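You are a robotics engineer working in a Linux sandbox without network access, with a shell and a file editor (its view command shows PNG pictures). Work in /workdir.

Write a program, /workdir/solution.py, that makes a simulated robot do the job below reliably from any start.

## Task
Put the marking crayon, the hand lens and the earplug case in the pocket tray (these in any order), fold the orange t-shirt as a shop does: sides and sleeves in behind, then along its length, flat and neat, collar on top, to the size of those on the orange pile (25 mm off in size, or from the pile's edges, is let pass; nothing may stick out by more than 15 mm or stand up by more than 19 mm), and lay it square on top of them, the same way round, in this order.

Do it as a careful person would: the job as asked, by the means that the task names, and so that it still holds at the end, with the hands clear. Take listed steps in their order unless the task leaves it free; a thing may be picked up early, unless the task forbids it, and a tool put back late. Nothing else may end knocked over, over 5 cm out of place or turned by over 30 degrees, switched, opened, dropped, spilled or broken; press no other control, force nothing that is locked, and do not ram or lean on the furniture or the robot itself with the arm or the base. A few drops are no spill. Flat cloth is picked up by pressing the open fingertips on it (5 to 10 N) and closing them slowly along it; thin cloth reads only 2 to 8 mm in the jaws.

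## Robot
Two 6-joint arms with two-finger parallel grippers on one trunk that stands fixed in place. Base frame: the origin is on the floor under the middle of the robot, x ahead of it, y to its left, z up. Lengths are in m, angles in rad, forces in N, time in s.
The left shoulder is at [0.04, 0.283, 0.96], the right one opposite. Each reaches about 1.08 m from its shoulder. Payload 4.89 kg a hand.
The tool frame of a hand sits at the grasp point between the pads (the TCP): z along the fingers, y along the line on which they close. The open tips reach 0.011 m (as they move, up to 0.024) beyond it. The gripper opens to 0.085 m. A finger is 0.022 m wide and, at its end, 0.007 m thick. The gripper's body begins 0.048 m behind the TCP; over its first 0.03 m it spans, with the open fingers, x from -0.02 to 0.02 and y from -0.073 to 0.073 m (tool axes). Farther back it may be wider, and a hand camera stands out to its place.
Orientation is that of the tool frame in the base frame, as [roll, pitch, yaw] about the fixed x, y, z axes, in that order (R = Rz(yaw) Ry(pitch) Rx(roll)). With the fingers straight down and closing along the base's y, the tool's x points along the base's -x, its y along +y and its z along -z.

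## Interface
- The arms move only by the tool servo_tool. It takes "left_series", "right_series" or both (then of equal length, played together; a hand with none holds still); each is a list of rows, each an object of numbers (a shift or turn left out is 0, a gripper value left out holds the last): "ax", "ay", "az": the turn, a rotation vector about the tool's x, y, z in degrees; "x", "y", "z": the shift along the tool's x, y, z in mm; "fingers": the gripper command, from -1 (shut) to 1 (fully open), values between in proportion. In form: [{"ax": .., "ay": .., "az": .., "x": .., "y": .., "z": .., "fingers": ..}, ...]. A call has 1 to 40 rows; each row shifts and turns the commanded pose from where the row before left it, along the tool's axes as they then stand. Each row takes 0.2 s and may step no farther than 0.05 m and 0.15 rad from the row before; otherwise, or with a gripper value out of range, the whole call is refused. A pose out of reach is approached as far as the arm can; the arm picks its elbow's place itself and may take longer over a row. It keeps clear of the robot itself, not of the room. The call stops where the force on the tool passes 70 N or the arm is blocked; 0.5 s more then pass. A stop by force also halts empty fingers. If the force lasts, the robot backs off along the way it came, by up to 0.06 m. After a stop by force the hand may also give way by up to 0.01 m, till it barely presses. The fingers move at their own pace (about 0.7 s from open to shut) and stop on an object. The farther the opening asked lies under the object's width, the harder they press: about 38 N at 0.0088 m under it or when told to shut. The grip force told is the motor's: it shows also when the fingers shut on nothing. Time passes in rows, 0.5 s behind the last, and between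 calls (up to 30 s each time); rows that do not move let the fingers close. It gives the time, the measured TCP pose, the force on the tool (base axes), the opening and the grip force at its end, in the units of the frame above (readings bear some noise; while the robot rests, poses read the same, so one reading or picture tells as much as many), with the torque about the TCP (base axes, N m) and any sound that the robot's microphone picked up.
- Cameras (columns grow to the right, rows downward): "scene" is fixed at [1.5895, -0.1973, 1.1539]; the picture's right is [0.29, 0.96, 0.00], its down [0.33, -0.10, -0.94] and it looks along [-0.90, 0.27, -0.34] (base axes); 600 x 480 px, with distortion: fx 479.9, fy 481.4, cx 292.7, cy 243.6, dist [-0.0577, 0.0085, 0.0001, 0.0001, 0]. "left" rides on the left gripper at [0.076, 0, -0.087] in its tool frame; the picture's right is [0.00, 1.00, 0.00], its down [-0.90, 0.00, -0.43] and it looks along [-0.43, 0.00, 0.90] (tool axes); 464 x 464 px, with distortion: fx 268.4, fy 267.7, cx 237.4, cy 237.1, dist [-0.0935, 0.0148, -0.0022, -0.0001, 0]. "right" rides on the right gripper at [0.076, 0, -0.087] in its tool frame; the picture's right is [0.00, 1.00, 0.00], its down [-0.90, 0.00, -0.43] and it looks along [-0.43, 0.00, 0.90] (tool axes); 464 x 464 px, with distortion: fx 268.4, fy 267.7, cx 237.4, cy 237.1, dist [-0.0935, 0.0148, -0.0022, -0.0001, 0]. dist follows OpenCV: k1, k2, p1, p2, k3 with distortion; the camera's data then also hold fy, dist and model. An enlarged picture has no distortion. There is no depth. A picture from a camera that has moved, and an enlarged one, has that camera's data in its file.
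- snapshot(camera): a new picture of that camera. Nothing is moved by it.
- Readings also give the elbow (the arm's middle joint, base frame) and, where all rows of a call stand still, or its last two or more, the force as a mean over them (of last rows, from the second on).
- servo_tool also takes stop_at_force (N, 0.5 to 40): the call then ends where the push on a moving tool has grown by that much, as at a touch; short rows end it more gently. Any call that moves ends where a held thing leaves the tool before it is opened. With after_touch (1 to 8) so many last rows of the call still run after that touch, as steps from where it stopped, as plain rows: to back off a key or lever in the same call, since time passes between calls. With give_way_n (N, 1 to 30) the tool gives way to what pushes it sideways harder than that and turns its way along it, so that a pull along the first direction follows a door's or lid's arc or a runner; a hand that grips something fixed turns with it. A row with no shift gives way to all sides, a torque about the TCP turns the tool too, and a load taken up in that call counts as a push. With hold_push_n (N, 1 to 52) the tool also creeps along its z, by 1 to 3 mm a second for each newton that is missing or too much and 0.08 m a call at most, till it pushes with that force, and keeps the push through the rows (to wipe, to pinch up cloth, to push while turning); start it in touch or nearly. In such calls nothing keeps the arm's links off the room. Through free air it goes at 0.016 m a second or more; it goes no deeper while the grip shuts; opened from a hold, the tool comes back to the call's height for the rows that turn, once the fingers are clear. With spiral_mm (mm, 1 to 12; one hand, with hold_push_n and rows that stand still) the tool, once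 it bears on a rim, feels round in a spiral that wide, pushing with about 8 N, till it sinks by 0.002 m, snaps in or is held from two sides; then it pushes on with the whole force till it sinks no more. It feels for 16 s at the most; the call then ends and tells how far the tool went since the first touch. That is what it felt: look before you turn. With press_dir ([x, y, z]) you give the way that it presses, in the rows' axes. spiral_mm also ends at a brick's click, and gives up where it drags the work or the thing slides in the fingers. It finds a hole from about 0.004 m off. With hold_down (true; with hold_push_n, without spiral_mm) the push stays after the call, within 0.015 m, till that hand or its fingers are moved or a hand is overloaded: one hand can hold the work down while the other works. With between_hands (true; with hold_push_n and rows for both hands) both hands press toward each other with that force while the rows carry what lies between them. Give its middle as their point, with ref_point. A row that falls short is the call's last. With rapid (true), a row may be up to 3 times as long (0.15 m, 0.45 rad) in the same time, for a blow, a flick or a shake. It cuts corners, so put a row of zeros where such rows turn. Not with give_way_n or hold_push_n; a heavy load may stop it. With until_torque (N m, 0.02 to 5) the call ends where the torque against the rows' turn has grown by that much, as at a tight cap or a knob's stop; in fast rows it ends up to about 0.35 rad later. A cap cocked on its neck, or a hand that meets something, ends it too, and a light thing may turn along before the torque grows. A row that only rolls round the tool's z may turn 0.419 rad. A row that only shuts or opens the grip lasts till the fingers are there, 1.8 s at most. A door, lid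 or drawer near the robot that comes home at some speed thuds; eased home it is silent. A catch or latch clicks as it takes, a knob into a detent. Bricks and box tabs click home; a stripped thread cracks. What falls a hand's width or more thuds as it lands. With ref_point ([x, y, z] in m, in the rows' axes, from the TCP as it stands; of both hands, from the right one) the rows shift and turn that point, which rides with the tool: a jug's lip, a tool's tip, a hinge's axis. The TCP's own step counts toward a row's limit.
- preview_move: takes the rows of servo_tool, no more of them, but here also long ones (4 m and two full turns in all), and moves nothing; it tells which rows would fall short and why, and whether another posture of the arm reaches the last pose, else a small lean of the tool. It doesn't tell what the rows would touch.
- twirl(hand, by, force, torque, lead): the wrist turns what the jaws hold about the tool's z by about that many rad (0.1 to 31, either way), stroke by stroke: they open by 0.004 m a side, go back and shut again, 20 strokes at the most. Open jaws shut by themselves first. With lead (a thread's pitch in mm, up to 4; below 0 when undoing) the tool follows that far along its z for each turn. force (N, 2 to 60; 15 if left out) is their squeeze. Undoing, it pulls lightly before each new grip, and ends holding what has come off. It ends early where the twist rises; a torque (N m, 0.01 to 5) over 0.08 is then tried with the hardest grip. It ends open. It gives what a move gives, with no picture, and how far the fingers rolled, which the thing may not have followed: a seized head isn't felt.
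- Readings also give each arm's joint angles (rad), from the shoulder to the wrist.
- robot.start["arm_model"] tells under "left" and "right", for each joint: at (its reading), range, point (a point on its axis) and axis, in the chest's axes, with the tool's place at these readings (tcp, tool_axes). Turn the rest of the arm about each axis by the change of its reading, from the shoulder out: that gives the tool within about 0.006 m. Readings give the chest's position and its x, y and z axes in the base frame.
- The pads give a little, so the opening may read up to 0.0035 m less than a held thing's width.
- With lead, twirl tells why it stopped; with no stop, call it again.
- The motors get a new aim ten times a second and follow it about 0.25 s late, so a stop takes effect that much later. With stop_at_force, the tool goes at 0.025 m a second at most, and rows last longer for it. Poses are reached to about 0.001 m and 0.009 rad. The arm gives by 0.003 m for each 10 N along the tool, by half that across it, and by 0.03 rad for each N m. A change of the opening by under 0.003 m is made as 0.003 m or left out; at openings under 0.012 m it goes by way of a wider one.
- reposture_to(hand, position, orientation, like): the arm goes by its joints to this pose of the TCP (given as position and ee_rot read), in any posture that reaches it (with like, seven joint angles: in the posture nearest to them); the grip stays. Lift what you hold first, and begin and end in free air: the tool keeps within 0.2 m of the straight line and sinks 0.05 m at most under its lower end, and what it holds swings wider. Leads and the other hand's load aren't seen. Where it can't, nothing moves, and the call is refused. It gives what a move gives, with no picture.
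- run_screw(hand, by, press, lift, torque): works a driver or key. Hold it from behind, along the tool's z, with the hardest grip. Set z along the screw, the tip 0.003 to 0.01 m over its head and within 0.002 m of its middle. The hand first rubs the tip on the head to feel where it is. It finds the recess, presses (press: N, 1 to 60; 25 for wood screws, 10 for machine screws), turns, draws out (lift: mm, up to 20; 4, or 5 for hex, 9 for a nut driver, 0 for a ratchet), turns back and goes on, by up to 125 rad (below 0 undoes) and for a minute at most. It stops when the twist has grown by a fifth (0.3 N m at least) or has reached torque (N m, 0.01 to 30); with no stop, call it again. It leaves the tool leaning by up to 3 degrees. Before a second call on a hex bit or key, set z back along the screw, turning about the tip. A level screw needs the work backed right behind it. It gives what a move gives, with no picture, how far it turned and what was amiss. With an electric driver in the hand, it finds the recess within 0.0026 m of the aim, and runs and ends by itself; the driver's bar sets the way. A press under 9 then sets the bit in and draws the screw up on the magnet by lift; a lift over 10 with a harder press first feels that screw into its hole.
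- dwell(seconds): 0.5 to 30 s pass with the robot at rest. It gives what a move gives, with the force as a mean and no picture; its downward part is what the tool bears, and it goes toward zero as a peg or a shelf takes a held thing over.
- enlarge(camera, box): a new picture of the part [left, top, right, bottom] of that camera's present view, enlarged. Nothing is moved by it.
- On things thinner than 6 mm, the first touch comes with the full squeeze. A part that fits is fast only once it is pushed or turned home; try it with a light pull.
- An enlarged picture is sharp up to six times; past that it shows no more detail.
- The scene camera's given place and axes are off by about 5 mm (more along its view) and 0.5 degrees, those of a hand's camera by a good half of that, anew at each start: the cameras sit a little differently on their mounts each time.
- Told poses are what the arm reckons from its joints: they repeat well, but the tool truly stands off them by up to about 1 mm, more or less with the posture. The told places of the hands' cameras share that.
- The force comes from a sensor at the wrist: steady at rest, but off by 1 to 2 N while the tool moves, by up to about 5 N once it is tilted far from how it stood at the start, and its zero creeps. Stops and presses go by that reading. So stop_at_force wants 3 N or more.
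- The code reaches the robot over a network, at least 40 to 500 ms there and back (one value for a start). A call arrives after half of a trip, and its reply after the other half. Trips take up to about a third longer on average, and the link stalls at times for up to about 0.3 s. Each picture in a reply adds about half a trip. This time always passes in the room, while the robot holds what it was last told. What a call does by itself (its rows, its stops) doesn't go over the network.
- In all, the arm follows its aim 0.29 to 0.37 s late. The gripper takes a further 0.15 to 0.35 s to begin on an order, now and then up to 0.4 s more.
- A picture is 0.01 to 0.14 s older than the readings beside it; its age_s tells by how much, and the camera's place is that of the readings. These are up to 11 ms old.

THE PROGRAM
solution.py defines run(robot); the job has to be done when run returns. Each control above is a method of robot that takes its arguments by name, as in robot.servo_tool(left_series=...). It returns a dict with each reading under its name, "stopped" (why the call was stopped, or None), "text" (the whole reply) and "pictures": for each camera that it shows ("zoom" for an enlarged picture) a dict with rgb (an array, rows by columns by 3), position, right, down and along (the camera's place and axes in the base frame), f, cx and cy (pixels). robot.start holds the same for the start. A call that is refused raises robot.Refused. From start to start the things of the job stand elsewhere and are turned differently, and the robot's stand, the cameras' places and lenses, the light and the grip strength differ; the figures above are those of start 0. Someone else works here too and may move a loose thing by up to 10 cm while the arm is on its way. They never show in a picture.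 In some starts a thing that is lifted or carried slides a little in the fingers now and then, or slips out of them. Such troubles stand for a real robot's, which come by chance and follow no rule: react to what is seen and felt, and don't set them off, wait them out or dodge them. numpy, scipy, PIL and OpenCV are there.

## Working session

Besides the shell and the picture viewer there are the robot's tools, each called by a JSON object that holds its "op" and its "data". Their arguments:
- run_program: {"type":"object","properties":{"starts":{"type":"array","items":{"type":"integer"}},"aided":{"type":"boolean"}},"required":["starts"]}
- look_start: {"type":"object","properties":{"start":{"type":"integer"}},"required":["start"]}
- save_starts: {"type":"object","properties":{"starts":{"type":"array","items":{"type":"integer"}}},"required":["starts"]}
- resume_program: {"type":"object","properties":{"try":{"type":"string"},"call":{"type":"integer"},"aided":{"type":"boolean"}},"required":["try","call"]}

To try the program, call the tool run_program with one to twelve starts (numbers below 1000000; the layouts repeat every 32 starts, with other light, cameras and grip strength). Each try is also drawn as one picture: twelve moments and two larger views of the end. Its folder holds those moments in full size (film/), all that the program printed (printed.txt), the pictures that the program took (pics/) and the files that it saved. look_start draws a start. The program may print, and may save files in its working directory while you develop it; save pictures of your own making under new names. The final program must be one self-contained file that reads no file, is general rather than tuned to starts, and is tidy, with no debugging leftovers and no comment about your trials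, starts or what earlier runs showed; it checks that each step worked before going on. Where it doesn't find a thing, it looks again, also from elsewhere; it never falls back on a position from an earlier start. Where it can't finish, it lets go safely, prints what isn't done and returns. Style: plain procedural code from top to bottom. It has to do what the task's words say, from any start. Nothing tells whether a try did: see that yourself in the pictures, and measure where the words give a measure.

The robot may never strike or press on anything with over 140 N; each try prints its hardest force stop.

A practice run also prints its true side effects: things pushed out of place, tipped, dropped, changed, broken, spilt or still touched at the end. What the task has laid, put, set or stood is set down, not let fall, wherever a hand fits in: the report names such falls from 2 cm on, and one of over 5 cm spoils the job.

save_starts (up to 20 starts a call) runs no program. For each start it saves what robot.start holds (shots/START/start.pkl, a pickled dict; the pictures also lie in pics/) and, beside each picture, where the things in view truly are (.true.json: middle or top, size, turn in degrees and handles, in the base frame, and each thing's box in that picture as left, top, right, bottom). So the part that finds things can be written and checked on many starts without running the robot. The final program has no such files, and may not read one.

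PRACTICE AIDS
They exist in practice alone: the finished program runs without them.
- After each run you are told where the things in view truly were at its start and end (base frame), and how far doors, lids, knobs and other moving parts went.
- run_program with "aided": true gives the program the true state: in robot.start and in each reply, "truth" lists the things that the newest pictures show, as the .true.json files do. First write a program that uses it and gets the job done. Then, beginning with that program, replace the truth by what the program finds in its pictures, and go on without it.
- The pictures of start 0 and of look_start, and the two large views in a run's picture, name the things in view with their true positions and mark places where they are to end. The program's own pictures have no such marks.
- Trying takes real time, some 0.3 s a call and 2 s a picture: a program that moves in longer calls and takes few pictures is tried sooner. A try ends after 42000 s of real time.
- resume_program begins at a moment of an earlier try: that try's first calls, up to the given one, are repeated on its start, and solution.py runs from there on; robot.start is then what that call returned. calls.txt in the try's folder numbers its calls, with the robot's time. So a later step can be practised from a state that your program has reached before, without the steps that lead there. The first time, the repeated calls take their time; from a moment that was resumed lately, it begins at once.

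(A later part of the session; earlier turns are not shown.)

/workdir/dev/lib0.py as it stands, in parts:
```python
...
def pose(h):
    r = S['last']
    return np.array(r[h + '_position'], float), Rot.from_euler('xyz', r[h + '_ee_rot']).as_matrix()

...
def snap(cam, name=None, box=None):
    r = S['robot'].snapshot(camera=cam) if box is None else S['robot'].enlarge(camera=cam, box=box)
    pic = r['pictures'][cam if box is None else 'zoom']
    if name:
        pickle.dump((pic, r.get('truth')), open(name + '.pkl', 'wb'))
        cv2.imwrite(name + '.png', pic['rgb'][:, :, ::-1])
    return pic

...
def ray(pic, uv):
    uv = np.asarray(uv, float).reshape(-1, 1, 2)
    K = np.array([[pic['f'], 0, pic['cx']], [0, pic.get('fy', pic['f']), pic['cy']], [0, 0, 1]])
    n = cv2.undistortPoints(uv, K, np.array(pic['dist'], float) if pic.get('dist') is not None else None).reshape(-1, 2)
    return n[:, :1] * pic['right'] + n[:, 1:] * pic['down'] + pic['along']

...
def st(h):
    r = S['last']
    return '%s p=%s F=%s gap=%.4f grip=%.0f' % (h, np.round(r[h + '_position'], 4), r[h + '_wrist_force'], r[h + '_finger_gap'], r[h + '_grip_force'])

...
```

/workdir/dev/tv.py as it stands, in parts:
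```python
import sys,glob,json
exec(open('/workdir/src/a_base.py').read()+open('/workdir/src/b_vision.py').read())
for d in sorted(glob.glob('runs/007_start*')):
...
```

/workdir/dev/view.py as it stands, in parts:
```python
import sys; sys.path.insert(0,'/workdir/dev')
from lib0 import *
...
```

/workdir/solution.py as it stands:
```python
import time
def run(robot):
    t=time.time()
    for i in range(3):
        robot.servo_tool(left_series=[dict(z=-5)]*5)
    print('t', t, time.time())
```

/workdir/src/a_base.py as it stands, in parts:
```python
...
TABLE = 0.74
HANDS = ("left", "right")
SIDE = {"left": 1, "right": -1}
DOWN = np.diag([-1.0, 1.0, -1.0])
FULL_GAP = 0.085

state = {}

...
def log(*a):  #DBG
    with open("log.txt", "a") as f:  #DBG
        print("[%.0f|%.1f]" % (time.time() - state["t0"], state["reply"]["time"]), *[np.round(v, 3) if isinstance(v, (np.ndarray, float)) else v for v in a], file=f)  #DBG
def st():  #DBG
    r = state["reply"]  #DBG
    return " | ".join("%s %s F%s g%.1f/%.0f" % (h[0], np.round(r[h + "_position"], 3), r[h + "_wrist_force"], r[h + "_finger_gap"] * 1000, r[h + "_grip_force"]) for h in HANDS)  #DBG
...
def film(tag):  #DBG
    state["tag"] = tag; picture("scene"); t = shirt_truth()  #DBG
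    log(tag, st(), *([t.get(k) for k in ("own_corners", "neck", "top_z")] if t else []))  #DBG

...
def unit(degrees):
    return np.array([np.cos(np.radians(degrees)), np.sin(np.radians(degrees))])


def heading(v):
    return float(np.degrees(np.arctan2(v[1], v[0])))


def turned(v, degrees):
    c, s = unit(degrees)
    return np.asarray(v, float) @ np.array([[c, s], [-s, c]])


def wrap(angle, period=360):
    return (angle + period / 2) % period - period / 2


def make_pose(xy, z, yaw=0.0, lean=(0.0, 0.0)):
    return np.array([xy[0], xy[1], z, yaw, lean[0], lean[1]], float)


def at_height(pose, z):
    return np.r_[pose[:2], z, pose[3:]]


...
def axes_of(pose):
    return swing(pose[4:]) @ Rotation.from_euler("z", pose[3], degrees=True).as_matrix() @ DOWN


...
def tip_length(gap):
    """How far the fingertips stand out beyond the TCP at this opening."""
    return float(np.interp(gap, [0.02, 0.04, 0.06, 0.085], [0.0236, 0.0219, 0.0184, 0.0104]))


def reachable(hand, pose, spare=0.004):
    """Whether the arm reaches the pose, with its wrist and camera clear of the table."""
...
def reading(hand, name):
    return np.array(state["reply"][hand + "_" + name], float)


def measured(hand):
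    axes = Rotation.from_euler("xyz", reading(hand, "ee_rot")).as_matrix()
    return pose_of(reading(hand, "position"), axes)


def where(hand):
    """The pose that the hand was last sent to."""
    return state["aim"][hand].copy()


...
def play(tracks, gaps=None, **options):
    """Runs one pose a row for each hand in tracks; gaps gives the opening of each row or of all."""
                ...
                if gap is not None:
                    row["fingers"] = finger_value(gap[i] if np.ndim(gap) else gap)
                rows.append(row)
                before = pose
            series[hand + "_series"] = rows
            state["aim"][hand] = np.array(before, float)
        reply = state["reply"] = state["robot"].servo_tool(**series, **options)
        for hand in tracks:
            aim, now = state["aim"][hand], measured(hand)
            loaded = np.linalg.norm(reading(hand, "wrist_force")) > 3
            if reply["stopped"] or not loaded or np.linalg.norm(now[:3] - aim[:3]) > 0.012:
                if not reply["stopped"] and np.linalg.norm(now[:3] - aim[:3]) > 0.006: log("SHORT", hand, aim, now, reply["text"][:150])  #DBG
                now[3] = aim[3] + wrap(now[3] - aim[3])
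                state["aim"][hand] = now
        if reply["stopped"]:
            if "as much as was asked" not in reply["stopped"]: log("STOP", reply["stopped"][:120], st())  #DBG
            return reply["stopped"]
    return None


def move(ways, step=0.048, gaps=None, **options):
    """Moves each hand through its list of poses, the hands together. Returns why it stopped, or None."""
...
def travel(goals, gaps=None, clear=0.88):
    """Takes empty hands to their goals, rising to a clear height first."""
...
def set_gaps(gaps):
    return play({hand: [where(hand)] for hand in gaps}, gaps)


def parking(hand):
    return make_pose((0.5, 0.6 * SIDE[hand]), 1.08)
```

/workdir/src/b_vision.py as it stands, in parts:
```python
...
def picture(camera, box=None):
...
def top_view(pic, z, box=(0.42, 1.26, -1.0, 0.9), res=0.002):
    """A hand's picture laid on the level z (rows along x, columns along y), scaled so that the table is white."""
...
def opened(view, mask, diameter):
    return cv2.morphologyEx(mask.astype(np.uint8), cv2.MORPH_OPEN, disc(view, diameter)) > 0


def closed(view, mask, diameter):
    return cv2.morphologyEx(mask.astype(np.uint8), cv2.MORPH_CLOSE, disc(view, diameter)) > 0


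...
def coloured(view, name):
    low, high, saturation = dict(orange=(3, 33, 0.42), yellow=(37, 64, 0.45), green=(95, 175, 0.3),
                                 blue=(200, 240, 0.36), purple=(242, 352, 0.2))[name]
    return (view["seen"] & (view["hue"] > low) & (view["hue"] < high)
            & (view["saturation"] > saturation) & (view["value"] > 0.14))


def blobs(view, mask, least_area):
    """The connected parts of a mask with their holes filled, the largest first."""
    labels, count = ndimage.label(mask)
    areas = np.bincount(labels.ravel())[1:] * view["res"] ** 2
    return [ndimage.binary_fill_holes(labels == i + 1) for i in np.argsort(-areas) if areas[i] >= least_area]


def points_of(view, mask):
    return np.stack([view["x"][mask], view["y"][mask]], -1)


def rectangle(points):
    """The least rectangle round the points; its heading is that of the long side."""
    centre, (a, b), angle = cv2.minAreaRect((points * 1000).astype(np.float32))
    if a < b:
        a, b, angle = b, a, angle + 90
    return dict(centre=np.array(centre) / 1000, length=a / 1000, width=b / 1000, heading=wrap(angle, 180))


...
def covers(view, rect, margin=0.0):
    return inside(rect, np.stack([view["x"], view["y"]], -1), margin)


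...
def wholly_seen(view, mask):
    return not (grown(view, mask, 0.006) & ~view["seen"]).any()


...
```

```bash
cd /workdir
cat > dev/build.py <<'E'
import sys,re
final='--final' in sys.argv
fs=[a for a in sys.argv[1:] if not a.startswith('--')]
t=''.join(open('/workdir/src/'+f+'.py').read().rstrip('\n')+'\n' for f in fs)
if final:
    t=''.join(l for l in t.splitlines(True) if '#DBG' not in l)
    t=re.sub(r'\n{4,}','\n\n\n',t)
compile(t,'solution.py','exec')
open('/workdir/solution.py','w').write(t); print(len(t.splitlines()),'lines')
E
python3 - <<'E'
s=open('/workdir/src/a_base.py').read()
old=s[s.index('            aim, now = state["aim"][hand], measured(hand)'):s.index('        if reply["stopped"]:\n')]
new='''            aim, now = state["aim"][hand], measured(hand)
            axes = axes_of(now)
            now[:3] -= axes @ (GIVE * (axes.T @ reading(hand, "wrist_force")))
            now[3] = aim[3] + wrap(now[3] - aim[3])
            if not reply["stopped"] and np.linalg.norm(now[:3] - aim[:3]) > 0.006 and "hold_push_n" not in options: log("SHORT", hand, aim, now, reply["text"][:150])  #DBG
            state["aim"][hand] = now
'''
s=s.replace(old,new).replace('FULL_GAP = 0.085\n','FULL_GAP = 0.085\nGIVE = np.array([0.00015, 0.00015, 0.0003])\n')
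open('/workdir/src/a_base.py','w').write(s)
E
cat > src/x1.py <<'E'


def tips_at(hand, xy, height, yaw, lean=(0.0, 0.0), gap=0.0, toward=None):
    """The pose that puts the fingertips at this height over a spot, leaning further only as reach demands."""
    if toward is None:
        toward = heading(np.asarray(xy) - [0.06, 0.29 * SIDE[hand]])
    first = None
    for extra in range(0, 46):
        pose = make_pose(xy, TABLE + height, yaw, np.asarray(lean) + extra * unit(toward))
        axes = axes_of(pose)
        pose[:3] -= tip_length(gap) * axes[:, 2]
        pose[2] += 0.011 * abs(axes[2, 0]) + (gap / 2 + 0.007) * abs(axes[2, 1])
        if reachable(hand, pose):
            return pose
        if extra == 30: first = pose
    log("UNREACHABLE", hand, xy, height)
    return first


def square_to_jaws(hand, xy, yaw):
    outward = np.asarray(xy) - [0.06, 0.29 * SIDE[hand]]
    return yaw if unit(yaw) @ outward > 0 else yaw + 180


def pinch(spots, yaws, gap=0.04, press=7, thick=0.005):
    poses = {h: tips_at(h, spots[h], thick + 0.003, yaws[h], gap=gap, toward=square_to_jaws(h, spots[h], yaws[h])) for h in spots}
    travel({h: at_height(p, p[2] + 0.04) for h, p in poses.items()}, {h: gap for h in poses})
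    move({h: [p] for h, p in poses.items()}, 0.025)
    if press:
        play({h: [where(h)] * 3 for h in poses}, hold_push_n=press)
    log("down", st())
    if gap > 0.05:
        play({h: [where(h)] for h in poses}, {h: 0 for h in poses}, hold_push_n=press)
    else:
        set_gaps({h: 0 for h in poses})
    log("shut", st())
    up = {h: [at_height(where(h), where(h)[2] + d) for d in (0.008, 0.018, 0.019, 0.02, 0.021, 0.022)] for h in poses}
    play(up, {h: [0, 0, 0.0034, 0.0034, 0, 0] for h in poses})
    log("held", st())


def let_go(outward, wipe=0.02):
    hands = list(outward)
    play({h: [at_height(where(h), where(h)[2] + d) for d in (0.0005, 0.001, 0.0015, 0.002)] for h in hands}, {h: 0.03 for h in hands})
    move({h: [where(h) + np.r_[wipe * outward[h], 0.012, 0, 0, 0], where(h) + np.r_[wipe * outward[h], 0.06, 0, 0, 0]] for h in hands}, 0.03)


def survey(tag, yc=-0.05):
    travel({h: make_pose((0.66, yc + 0.2 * SIDE[h]), 1.22, 0, (12, 0)) for h in HANDS}, {h: FULL_GAP for h in HANDS})
    state["tag"] = tag
    views = [top_view(picture(h), TABLE + 0.006) for h in HANDS]
    left = views[0]["seen"] & ((views[0]["y"] > yc) | ~views[1]["seen"])
    view = {k: np.where(left[..., None] if k == "rgb" else left, views[0][k], views[1][k]) if k != "res" else views[0][k] for k in views[0]}
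    mask = coloured(view, "orange") & ~covers(view, state["pile"], 0.03) & (view["x"] < 1.2)
    shirt = blobs(view, opened(view, closed(view, mask, 0.008), 0.008), 0.0)[0]
    cv2.imwrite(tag + ".png", np.clip(view["rgb"][..., ::-1] * 170, 0, 255).astype(np.uint8))
    film(tag)
    points = points_of(view, shirt)
    log("rect", rectangle(points))
    return points


def edge_line(points, outward, low, high):
    """Heading of the outward normal and offset along it of the outline's edge between two places along it."""
    local = turned(points, -outward)
    places = np.arange(low, high, 0.01)
    far = np.array([local[np.abs(local[:, 1] - p) < 0.005, 0].max(initial=-9) for p in places])
    places, far = places[far > -9], far[far > -9]
    slope, offset = stats.theilslopes(far, places, method="joint")[:2]
    return outward - np.degrees(np.arctan(slope)), offset / np.hypot(1, slope)


def ends_of(points, normal, offset, inset):
    """The two spots on a line that lie just inside the outline, in the order of the line's left-hand way."""
    local = turned(points, -normal)
    along = local[np.abs(local[:, 0] - offset) < 0.008, 1]
    return [turned([offset, along.min() + inset], normal), turned([offset, along.max() - inset], normal)]


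def run(robot):
    from scipy import stats as _s; globals()["stats"] = _s
    state.update(robot=robot, reply=robot.start, t0=time.time())
    state["aim"] = {h: measured(h) for h in HANDS}
    v = int(os.getcwd().split("start")[-1]) // 32
    V = [dict(fling=i % 2, gap=(0.04, 0.04, 0.06)[i % 3], press=(7, 10, 7)[i % 3], low=(i // 2) % 2, air=i < 8, cyaw=(0, 90)[(i // 2) % 2], ch=(0.07, 0.13)[(i // 4) % 2]) for i in range(12)][v]
    log(v, V)
    state["pile"] = pile = dict(centre=np.array([0.828, -0.555]), length=0.372, width=0.286, heading=4.0)
    # clear items
    for k, (xy, yaw) in enumerate([((0.669, -0.332), 5), ((0.82, -0.288), -13), ((0.999, -0.247), -11)]):
        p = tips_at("right", xy, 0.004, yaw, gap=0.03, toward=yaw)
        travel({"right": at_height(p, 0.81)}, {"right": 0.06}); move({"right": [p]}); set_gaps({"right": 0.01})
        q = tips_at("right", (0.61, -0.52 - 0.09 * k), 0.005, 0, gap=0.03)
        move({"right": [at_height(p, 0.86), at_height(q, 0.86), q]}, 0.11, rapid=True); set_gaps({"right": 0.06})
    # cycle 1
    Y = dict(left=-90, right=90)
    poses = dict(left=make_pose((0.803, 0.255), 0.7655, -90), right=make_pose((0.715, -0.14), 0.782, 90))
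    travel({h: at_height(p, 0.85) for h, p in poses.items()}, {h: 0.04 for h in poses})
    for t in (state["robot"].snapshot(camera="right").get("truth") or []):
        if t["name"].startswith("folded") and "centre" in t:
            pile.update(centre=np.array(t["centre"][:2]), heading=wrap(t["yaw"] + 90, 180)); log(pile)
    move({h: [p] for h, p in poses.items()}, 0.025)
    set_gaps({h: 0 for h in poses})
    play({h: [at_height(where(h), where(h)[2] + d) for d in (0.008, 0.018, 0.019, 0.02, 0.021, 0.022)] for h in poses}, {h: [0, 0, 0.0034, 0.0034, 0, 0] for h in poses})
    log("held", st())
    ys = dict(left=0.245, right=-0.28)
    move({h: [at_height(poses[h], 0.92), make_pose((0.62, ys[h]), 1.26, Y[h]), make_pose((0.44, ys[h]), 1.2, Y[h])] for h in HANDS})
    film("c1hang")
    move({h: [make_pose((0.45, ys[h]), 0.86, Y[h]), make_pose((0.6, ys[h]), 0.81, Y[h]), tips_at(h, (0.85, ys[h]), 0.025, Y[h], toward=0), tips_at(h, (1.0, ys[h]), 0.008, Y[h], toward=0)] for h in HANDS})
    film("c1laid")
    let_go({h: unit(0) for h in HANDS}, 0.005)
    pts = survey("A")
    # cycle 2: near tuck
    hem = pts[:, 1].max()
    normal, offset = edge_line(pts, 180, -hem + 0.04, -hem + 0.34)
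    a, b = ends_of(pts, normal, offset - 0.062, 0.017)
    spots = dict(left=a, right=b); log("near line", normal, offset, a, b)
    yaws = {h: Y[h] + wrap(normal - 180) for h in HANDS}
    pinch(spots, yaws, V["gap"], V["press"])
    half = np.linalg.norm(a - b) / 2 + 0.003
    ys = {h: -0.05 + SIDE[h] * half for h in HANDS}
    T = lambda x, z, lean=0: {h: tips_at(h, (x, ys[h]), z, Y[h], (lean, 0), toward=0) for h in HANDS}
    def go(path, step=0.048, **kw):
        move({h: [p[h] for p in path] for h in HANDS}, step, **kw)
    if V["fling"]:
        go([T(0.72, 0.15), T(0.8, 0.35), T(0.8, 0.52)]); film("c2hang")
        path = [T(0.87, 0.52, 10), T(0.97, 0.5, 28), T(1.0, 0.45, 28), T(0.99, 0.37, 28), T(0.94, 0.3, 22), T(0.9, 0.26, 18)]
        play({h: [p[h] for p in path] for h in HANDS}, rapid=True)
    else:
        go([T(0.72, 0.15), T(0.85, 0.35), T(1.03, 0.5)]); film("c2hang")
        go([T(0.97, 0.35, 20), T(0.9, 0.26, 18)])
    film("c2mid")
    go([T(0.8, 0.15, 20), T(0.72, 0.06, 25), T(0.62, 0.01, 25)], 0.035); film("c2laid")
    let_go({h: unit(180) for h in HANDS})
    pts = survey("B")
    # cycle 3: far tuck
    hem = pts[:, 1].max()
    normal, offset = edge_line(pts, 180, -hem + 0.03, -hem + 0.55)
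    a, b = ends_of(pts, normal, offset - 0.283, 0.017)
    spots = dict(left=a, right=b); log("far line", normal, offset, a, b)
    out = unit(normal + 180)
    yaws = {h: Y[h] + wrap(normal - 180) for h in HANDS}
    pinch(spots, yaws, V["gap"], V["press"])
    arc = dict(right=[(-0.05, 0.09, 0), (-0.13, 0.17, -10), (-0.21, 0.195, -25), (-0.17, 0.12, -25), (-0.12, 0.06, -25), (-0.06, 0.025, -15), (-0.012, 0.01, -5)])
    arc["left"] = arc["right"] if not V["low"] else [(-0.04, 0.05, 0), (-0.1, 0.09, -10), (-0.16, 0.1, -25), (-0.15, 0.07, -25), (-0.12, 0.045, -25), (-0.06, 0.02, -15), (-0.012, 0.01, -5)]
    path = [{h: tips_at(h, spots[h] + arc[h][i][0] * out, arc[h][i][1], yaws[h], arc[h][i][2] * out, toward=0) for h in HANDS} for i in range(7)]
    go(path[:3], 0.04); film("c3top")
    go(path[3:], 0.03); film("c3laid")
    let_go({h: out for h in HANDS})
    pts = survey("C")
    # cycle 4: hem
    hem = pts[:, 1].max()
    normal, offset = edge_line(pts, 180, -hem + 0.03, -hem + 0.55)
    way = normal - 90
    collar = np.percentile(pts @ unit(way), 0.2)
    a, b = ends_of(pts, way, collar + 0.365, 0.03)
    spots = dict(left=a, right=b); log("hem line", way, collar, a, b)
    yaws = {h: wrap(way - 90) for h in HANDS}
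    pinch(spots, yaws, max(V["gap"], 0.05), V["press"], 0.012)
    out = unit(way); half = np.linalg.norm(a - b) / 2 + 0.002
    if V["air"]:
        def P(c, z, turn, lean=0):
            return {h: tips_at(h, np.array(c) + SIDE[h] * half * unit(yaws[h] * (1 - turn / 90) + turn), z, yaws[h] * (1 - turn / 90) + turn, (lean, 0), toward=0) for h in HANDS}
        c = (a + b) / 2
        go([P(c - 0.03 * out, 0.12, 0), P(c - 0.05 * out, 0.3, 0), P(c - 0.05 * out, 0.41, 0), P((0.8, -0.02), 0.41, 45), P((0.88, -0.02), 0.41, 90), P((0.99, -0.02), 0.39, 90)]); film("c4hang")
        go([P((0.9, -0.02), 0.27, 90, 15), P((0.8, -0.02), 0.16, 90, 20)], 0.035); film("c4mid")
        go([P((0.72, -0.02), 0.07, 90, 25), P((0.63, -0.02), 0.015, 90, 25)], 0.035); film("c4laid")
        let_go({h: unit(180) for h in HANDS})
    else:
        arc = [(-0.05, 0.1, 0), (-0.15, 0.21, -10), (-0.26, 0.26, -20), (-0.2, 0.17, -25), (-0.12, 0.08, -25), (-0.06, 0.035, -25), (-0.015, 0.015, -25)]
        path = [{h: tips_at(h, spots[h] + u * out, z, yaws[h], l * out, toward=0) for h in HANDS} for u, z, l in arc]
        go(path[:3], 0.04); film("c4top")
        go(path[3:], 0.03); film("c4laid")
        let_go({h: out for h in HANDS})
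        pts = survey("D0"); rect = rectangle(pts); c = rect["centre"]; goal = np.array([0.8, -0.1])
        if v % 2:
            Q = lambda t, z: {h: tips_at(h, c + (goal - c) * t + SIDE[h] * 0.11 * unit(90 + 90 * t * 0.8), z, -45 + 72 * t, gap=0.085, toward=-45 + 72 * t) for h in HANDS}
        else:
            Q = lambda t, z: {"right": tips_at("right", c + (goal - c) * t, z, -45 + 90 * t, gap=0.085)}
        hands = list(Q(0, 0))
        travel({**{"left": parking("left")}, **Q(0, 0.07)}); move({h: [Q(0, 0.025)[h]] for h in hands})
        press = 4 if v < 10 else 10
        play({h: [where(h)] * 4 for h in hands}, hold_push_n=press); log("press", st())
        z = {h: where(h)[2] for h in hands}
        play({h: [at_height(Q(t, 0.02)[h], z[h]) for t in np.linspace(0.07, 1, 14)] for h in hands}, hold_push_n=press); film("rot")
    pts = survey("D")
    # carry
    rect = rectangle(pts)
    if abs(rect["heading"]) > 45:
        log("not turned"); return
    grip = np.array([0, -rect["width"] / 2 + 0.025])
    a = rect["centre"] + turned(grip, rect["heading"]); b = pile["centre"] + turned(grip, pile["heading"])
    travel({"left": parking("left")})
    yaw = V["cyaw"]
    pinch({"right": a}, {"right": yaw + rect["heading"]}, max(V["gap"], 0.05), V["press"], 0.02)
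    R = lambda xy, z, t: tips_at("right", xy, z, yaw + rect["heading"] * (1 - t) + t * pile["heading"], toward=0)
    m = np.array([b[0], pile["centre"][1] + 0.143])
    move({"right": [R(a + [0, 0.02], V["ch"], 0), R(m + [0, 0.05], V["ch"], 0.7), R(m - [0, 0.08], V["ch"], 1)]}, 0.035); film("c5mid")
    move({"right": [R(b + [0, 0.09], V["ch"] * 0.5 + 0.035, 1), R(b, 0.039 + 0.015, 1)]}, 0.03); film("c5laid")
    let_go({"right": unit(-90)}, 0.01)
    travel({"right": make_pose((0.68, pile["centre"][1]), 1.15, 0, (12, 0))}, {"right": FULL_GAP})
    state["tag"] = "E"; view = top_view(picture("right"), TABLE + 0.05)
    cv2.imwrite("E.png", np.clip(view["rgb"][..., ::-1] * 170, 0, 255).astype(np.uint8)); film("E")
E
python3 dev/build.py a_base b_vision x1; ls dev; python3 - <<'E'
import pickle
for s in (0,32):
    pic,t=pickle.load(open(f'/workdir/runs/006_start{s}/o_r.pkl','rb'))
    print([x for x in t if x['name'].startswith('folded')])
E
```

```text
595 lines
build.py
lib0.py
m.py
tv.py
view.py
[]
[]
```

```bash
cd /workdir; cat > dev/fake.py <<'E'
"""offline stand-in: python3 dev/fake.py START  (runs solution.py in tmp/fake_startN)"""
import sys,os,pickle,numpy as np,cv2,shutil
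from scipy.spatial.transform import Rotation as Rot
sys.path.insert(0,'/workdir/dev')
from lib0 import ray
class Refused(Exception): pass
def rect(c,l,w,h):
    a=np.radians(h); R=np.array([[np.cos(a),np.sin(a)],[-np.sin(a),np.cos(a)]])
    return np.array(c)+np.array([[-l,-w],[-l,w],[l,w],[l,-w]])/2@R
SH={'A':rect((.8,-.05),.41,.62,0),'B':rect((.79,-.05),.35,.62,0),'C':rect((.76,-.05),.286,.62,0),'D0':rect((.76,-.17),.286,.372,0),'D':rect((.8,-.03),.372,.286,0)}
class Fake:
    Refused=Refused
    def __init__(s,st):
        s.start=st; s.t=0; s.calls=0
        s.p={h:np.array(st[h+'_position'],float) for h in('left','right')}
        s.R={h:Rot.from_euler('xyz',st[h+'_ee_rot']).as_matrix() for h in s.p}; s.g={h:.085 for h in s.p}
    def rep(s,**k):
        r=dict(time=s.t,stopped=None,text='',pictures={}); s.calls+=1
        for h in s.p:
            r.update({h+'_position':list(s.p[h]),h+'_ee_rot':list(Rot.from_matrix(s.R[h]).as_euler('xyz')),h+'_wrist_force':[0,0,0],h+'_torque':[0,0,0],h+'_finger_gap':max(s.g[h],.005),h+'_grip_force':30})
        r.update(k); return r
    def servo_tool(s,left_series=None,right_series=None,**o):
        n=set()
        for h,rows in(('left',left_series),('right',right_series)):
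            if rows is None: continue
            n.add(len(rows)); k=3 if o.get('rapid') else 1
            for r in rows:
                d=np.array([r.get(a,0) for a in'xyz'])/1e3; w=np.radians([r.get('a'+a,0) for a in'xyz'])
                if np.linalg.norm(d)>.05*k or np.linalg.norm(w)>.15*k: raise Refused('row too long %s %s'%(d,w))
                s.p[h]=s.p[h]+s.R[h]@d; s.R[h]=s.R[h]@Rot.from_rotvec(w).as_matrix()
                if 'fingers' in r: assert -1<=r['fingers']<=1; s.g[h]=(r['fingers']+1)/2*.085
        assert len(n)==1 and 1<=max(n)<=40
        s.t+=.2*max(n)+.7; return s.rep()
    def dwell(s,seconds): s.t+=seconds; return s.rep()
    def enlarge(s,camera,box): r=s.snapshot(camera); r['pictures']['zoom']=r['pictures'][camera]; return r
    def snapshot(s,camera):
        pic=dict(s.start['pictures'][camera]); s.t+=.3
        if camera!='scene':
            p,R=s.p[camera],s.R[camera]
            pic.update(position=p+R@[.076,0,-.087],right=R@[0,1,0],down=R@[-.903,0,-.43],along=R@[-.43,0,.903])
            uv=np.stack(np.meshgrid(np.arange(464),np.arange(464)),-1); d=ray(pic,uv)
            P=(pic['position']+d*((.746-pic['position'][2])/np.minimum(d[:,2],-1e-3))[:,None])[:,:2]
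            im=np.full((464*464,3),150,np.uint8); im[P[:,0]<.58]=175
            for poly,col in((rect((.828,-.555),.372,.286,4),(200,95,40)),(rect((.783,.384),.22,.14,15),(50,85,170)),(SH.get(G['state'].get('tag'),SH['D']),(200,95,40))):
                e=np.roll(poly,-1,0)-poly; c=(P[:,None,0]-poly[:,0])*e[:,1]-(P[:,None,1]-poly[:,1])*e[:,0]
                im[(c>=0).all(1)|(c<=0).all(1)]=col
            pic['rgb']=im.reshape(464,464,3)
        return s.rep(pictures={camera:pic})
for n in map(int,sys.argv[1:]):
    d=f'/workdir/tmp/fake_start{n}'; shutil.rmtree(d,ignore_errors=True); os.makedirs(d); os.chdir(d)
    G={}; exec(compile(open('/workdir/solution.py').read(),'solution.py','exec'),G)
    r=Fake(pickle.load(open(f'/workdir/shots/{n%32}/start.pkl','rb'))); G['run'](r)
    print(n,'sim %.0f s, %d calls'%(r.t,r.calls),[l.strip() for l in open('log.txt') if 'UNREACH' in l])
E
python3 dev/fake.py 0 32 64 256 288 2>&1 | tail -20; python3 - <<'E'
import pickle,glob
for d in sorted(glob.glob('/workdir/runs/007_start*'))[:3]:
    pic,t=pickle.load(open(d+'/o_r.pkl','rb'))
    print([x for x in t if x['name'].startswith('folded')],[x['name'] for x in t])
E
```

```text
0 sim 129 s, 94 calls ['[2|50.5] UNREACHABLE left (1.03, np.float64(0.24600000000000027)) 0.5']
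32 sim 128 s, 94 calls []
64 sim 130 s, 94 calls ['[1|50.5] UNREACHABLE left (1.03, np.float64(0.24600000000000027)) 0.5']
256 sim 136 s, 101 calls ['[1|50.5] UNREACHABLE left (1.03, np.float64(0.24600000000000027)) 0.5']
288 sim 134 s, 101 calls []
[] ['marking crayon', 'pocket tray', 'hand lens', 'earplug case', 'orange t-shirt']
[] ['marking crayon', 'pocket tray', 'hand lens', 'earplug case', 'orange t-shirt']
[] ['marking crayon', 'pocket tray', 'hand lens', 'earplug case', 'orange t-shirt']
```

```bash
cd /workdir; cat > tmp/t.py <<'E'
import glob
exec(open('/workdir/src/a_base.py').read()+open('/workdir/src/b_vision.py').read())
ims=[]
for f in ['runs/006_start0/o_r.pkl','runs/006_start32/o_r.pkl']+sorted(glob.glob('runs/007_start*/o_r.pkl'))[:6]:
    pic,t=pickle.load(open(f,'rb'))
    view = top_view(pic, TABLE + 0.039)
    for blob in blobs(view, opened(view, coloured(view, "orange"), 0.008), 0.04):
        rect = rectangle(points_of(view, blob))
        print(f[5:17],{k:np.round(v,3) for k,v in rect.items()},round(blob.sum() * view["res"] ** 2 / (rect["length"] * rect["width"]),2),wholly_seen(view, blob))
    im=np.clip(view['rgb'][...,::-1]*170*np.where(view['seen'],1,.5)[...,None],0,255).astype(np.uint8)
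    ims.append(im[:,:500][::1,::1])
cv2.imwrite('tmp/a.png',cv2.resize(np.vstack([np.hstack(ims[:4]),np.hstack(ims[4:])]),None,fx=.7,fy=.7))
E
python3 tmp/t.py
```

```text
006_start0/o {'centre': array([ 0.768, -0.06 ]), 'length': np.float64(0.543), 'width': np.float64(0.405), 'heading': np.float64(-84.806)} 0.73 False
006_start0/o {'centre': array([ 0.832, -0.546]), 'length': np.float64(0.349), 'width': np.float64(0.289), 'heading': np.float64(5.505)} 0.82 False
006_start32/ {'centre': array([ 0.763, -0.047]), 'length': np.float64(0.573), 'width': np.float64(0.418), 'heading': np.float64(-88.052)} 0.88 False
006_start32/ {'centre': array([ 0.83 , -0.543]), 'length': np.float64(0.349), 'width': np.float64(0.287), 'heading': np.float64(5.528)} 0.83 False
007_start1/o {'centre': array([ 0.893, -0.512]), 'length': np.float64(0.354), 'width': np.float64(0.276), 'heading': np.float64(-5.583)} 0.88 False
007_start1/o {'centre': array([ 0.807, -0.021]), 'length': np.float64(0.329), 'width': np.float64(0.249), 'heading': np.float64(-77.692)} 0.67 False
007_start14/ {'centre': array([ 0.872, -0.443]), 'length': np.float64(0.358), 'width': np.float64(0.277), 'heading': np.float64(-3.721)} 0.94 False
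007_start14/ {'centre': array([ 0.773, -0.01 ]), 'length': np.float64(0.257), 'width': np.float64(0.235), 'heading': np.float64(-71.565)} 0.7 False
007_start17/ {'centre': array([ 0.843, -0.123]), 'length': np.float64(0.497), 'width': np.float64(0.223), 'heading': np.float64(-84.883)} 0.76 False
007_start17/ {'centre': array([ 0.902, -0.676]), 'length': np.float64(0.346), 'width': np.float64(0.285), 'heading': np.float64(1.888)} 0.71 False
007_start20/ {'centre': array([ 0.83 , -0.569]), 'length': np.float64(0.352), 'width': np.float64(0.28), 'heading': np.float64(-1.193)} 0.91 False
007_start20/ {'centre': array([ 0.818, -0.046]), 'length': np.float64(0.42), 'width': np.float64(0.224), 'heading': np.float64(-90.0)} 0.72 False
007_start22/ {'centre': array([ 0.823, -0.5  ]), 'length': np.float64(0.354), 'width': np.float64(0.277), 'heading': np.float64(-7.684)} 0.94 False
007_start22/ {'centre': array([ 0.788, -0.009]), 'length': np.float64(0.395), 'width': np.float64(0.213), 'heading': np.float64(78.69)} 0.69 False
007_start25/ {'centre': array([ 0.85 , -0.584]), 'length': np.float64(0.352), 'width': np.float64(0.278), 'heading': np.float64(-12.711)} 0.88 False
007_start25/ {'centre': array([ 0.792, -0.046]), 'length': np.float64(0.419), 'width': np.float64(0.222), 'heading': np.float64(86.186)} 0.72 False
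```

View /workdir/tmp/a.png

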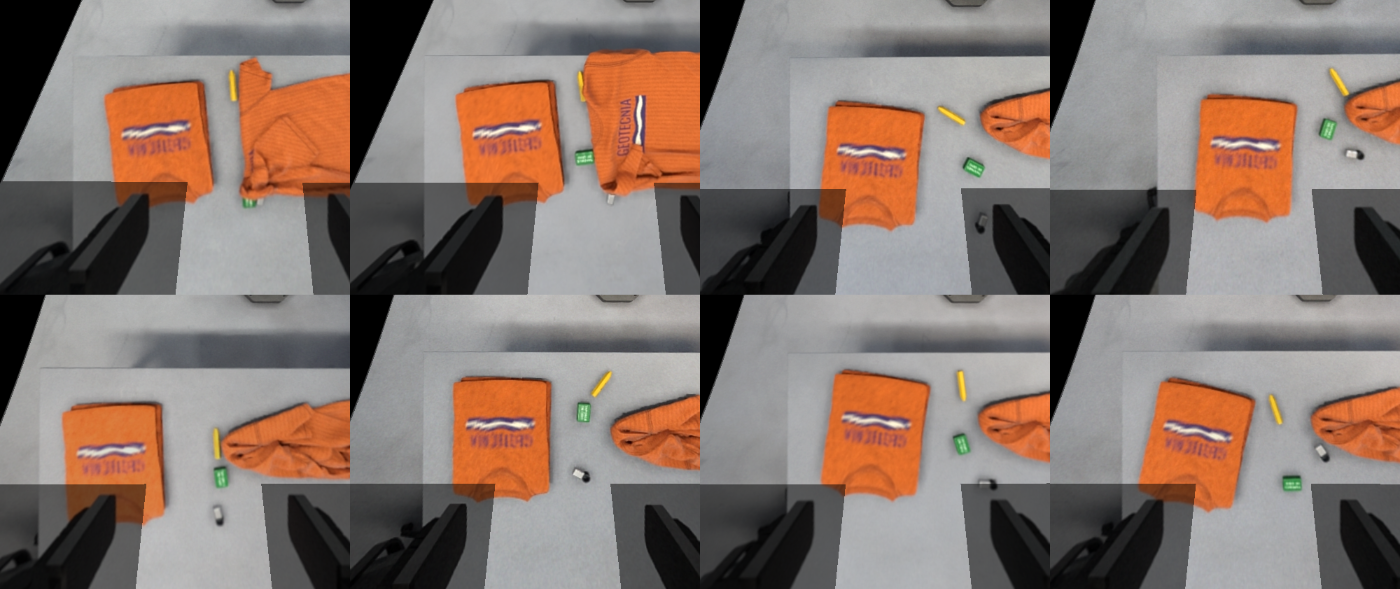

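```bash
cd /workdir; sed -i 's/centre=np.array(\[0.828, -0.555\]), length=0.372, width=0.286, heading=4.0/centre=np.array([0.846, -0.548]), length=0.372, width=0.286, heading=5.0/; s/T(1.03, 0.5)/T(1.015, 0.5)/' src/x1.py; python3 dev/build.py a_base b_vision x1; python3 dev/fake.py 0 96; cat tmp/fake_start0/log.txt | cut -c1-150 | grep -v "down\|shut\|held" | head -40
```

```text
595 lines
0 sim 129 s, 94 calls []
96 sim 129 s, 94 calls []
[0|0.0] 0 {'fling': 0, 'gap': 0.04, 'press': 7, 'low': 0, 'air': True, 'cyaw': 0, 'ch': 0.07}
[0|31.7] c1hang l [0.44  0.245 1.2  ] F[0, 0, 0] g5.0/30 | r [ 0.44 -0.28  1.2 ] F[0, 0, 0] g5.0/30
[0|37.1] c1laid l [0.996 0.245 0.772] F[0, 0, 0] g5.0/30 | r [ 0.997 -0.28   0.772] F[0, 0, 0] g5.0/30
[1|42.3] A l [0.66 0.15 1.22] F[0, 0, 0] g85.0/30 | r [ 0.66 -0.25  1.22] F[0, 0, 0] g85.0/30
[1|42.3] rect {'centre': array([ 0.8 , -0.05]), 'length': 0.62, 'width': 0.408, 'heading': -90.0}
[1|42.3] near line 180.0 -0.596 [0.658 0.243] [ 0.658 -0.343]
[1|54.0] c2hang l [0.998 0.246 1.262] F[0, 0, 0] g5.0/30 | r [ 0.999 -0.346  1.262] F[0, 0, 0] g5.0/30
[1|56.4] c2mid l [0.893 0.246 1.025] F[0, 0, 0] g5.0/30 | r [ 0.893 -0.346  1.025] F[0, 0, 0] g5.0/30
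[1|60.0] c2laid l [0.61  0.246 0.774] F[0, 0, 0] g5.0/30 | r [ 0.61  -0.346  0.774] F[0, 0, 0] g5.0/30
[2|65.2] B l [0.66 0.15 1.22] F[0, 0, 0] g85.0/30 | r [ 0.66 -0.25  1.22] F[0, 0, 0] g85.0/30
[2|65.2] rect {'centre': array([ 0.791, -0.05 ]), 'length': 0.62, 'width': 0.35, 'heading': -90.0}
[2|65.2] far line 180.0 -0.616 [0.899 0.243] [ 0.899 -0.343]
[2|75.5] c3top l [0.699 0.243 0.959] F[0, 0, 0] g5.0/30 | r [ 0.699 -0.343  0.959] F[0, 0, 0] g5.0/30
[2|78.7] c3laid l [0.889 0.243 0.774] F[0, 0, 0] g5.0/30 | r [ 0.889 -0.343  0.774] F[0, 0, 0] g5.0/30
[3|83.9] C l [0.66 0.15 1.22] F[0, 0, 0] g85.0/30 | r [ 0.66 -0.25  1.22] F[0, 0, 0] g85.0/30
[3|83.9] rect {'centre': array([ 0.761, -0.05 ]), 'length': 0.62, 'width': 0.286, 'heading': -90.0}
[3|83.9] hem line 90.0 -0.358 [0.874 0.007] [0.648 0.007]
[3|97.4] c4hang l [0.975 0.095 1.153] F[0, 0, 0] g5.0/30 | r [ 0.977 -0.135  1.153] F[0, 0, 0] g5.0/30
[3|100.4] c4mid l [0.792 0.095 0.925] F[0, 0, 0] g5.0/30 | r [ 0.792 -0.135  0.925] F[0, 0, 0] g5.0/30
[3|103.0] c4laid l [0.62  0.095 0.779] F[0, 0, 0] g5.0/30 | r [ 0.62  -0.135  0.779] F[0, 0, 0] g5.0/30
[3|108.2] D l [0.66 0.15 1.22] F[0, 0, 0] g85.0/30 | r [ 0.66 -0.25  1.22] F[0, 0, 0] g85.0/30
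[3|108.2] rect {'centre': array([ 0.799, -0.029]), 'length': 0.37, 'width': 0.286, 'heading': 0.0}
[3|121.0] c5mid l [0.5  0.6  1.08] F[0, 0, 0] g85.0/30 | r [ 0.856 -0.485  0.834] F[0, 0, 0] g5.0/30
[3|123.6] c5laid l [0.5  0.6  1.08] F[0, 0, 0] g85.0/30 | r [ 0.856 -0.666  0.818] F[0, 0, 0] g5.0/30
[4|128.2] E l [0.5  0.6  1.08] F[0, 0, 0] g85.0/30 | r [ 0.68  -0.548  1.15 ] F[0, 0, 0] g85.0/30
```

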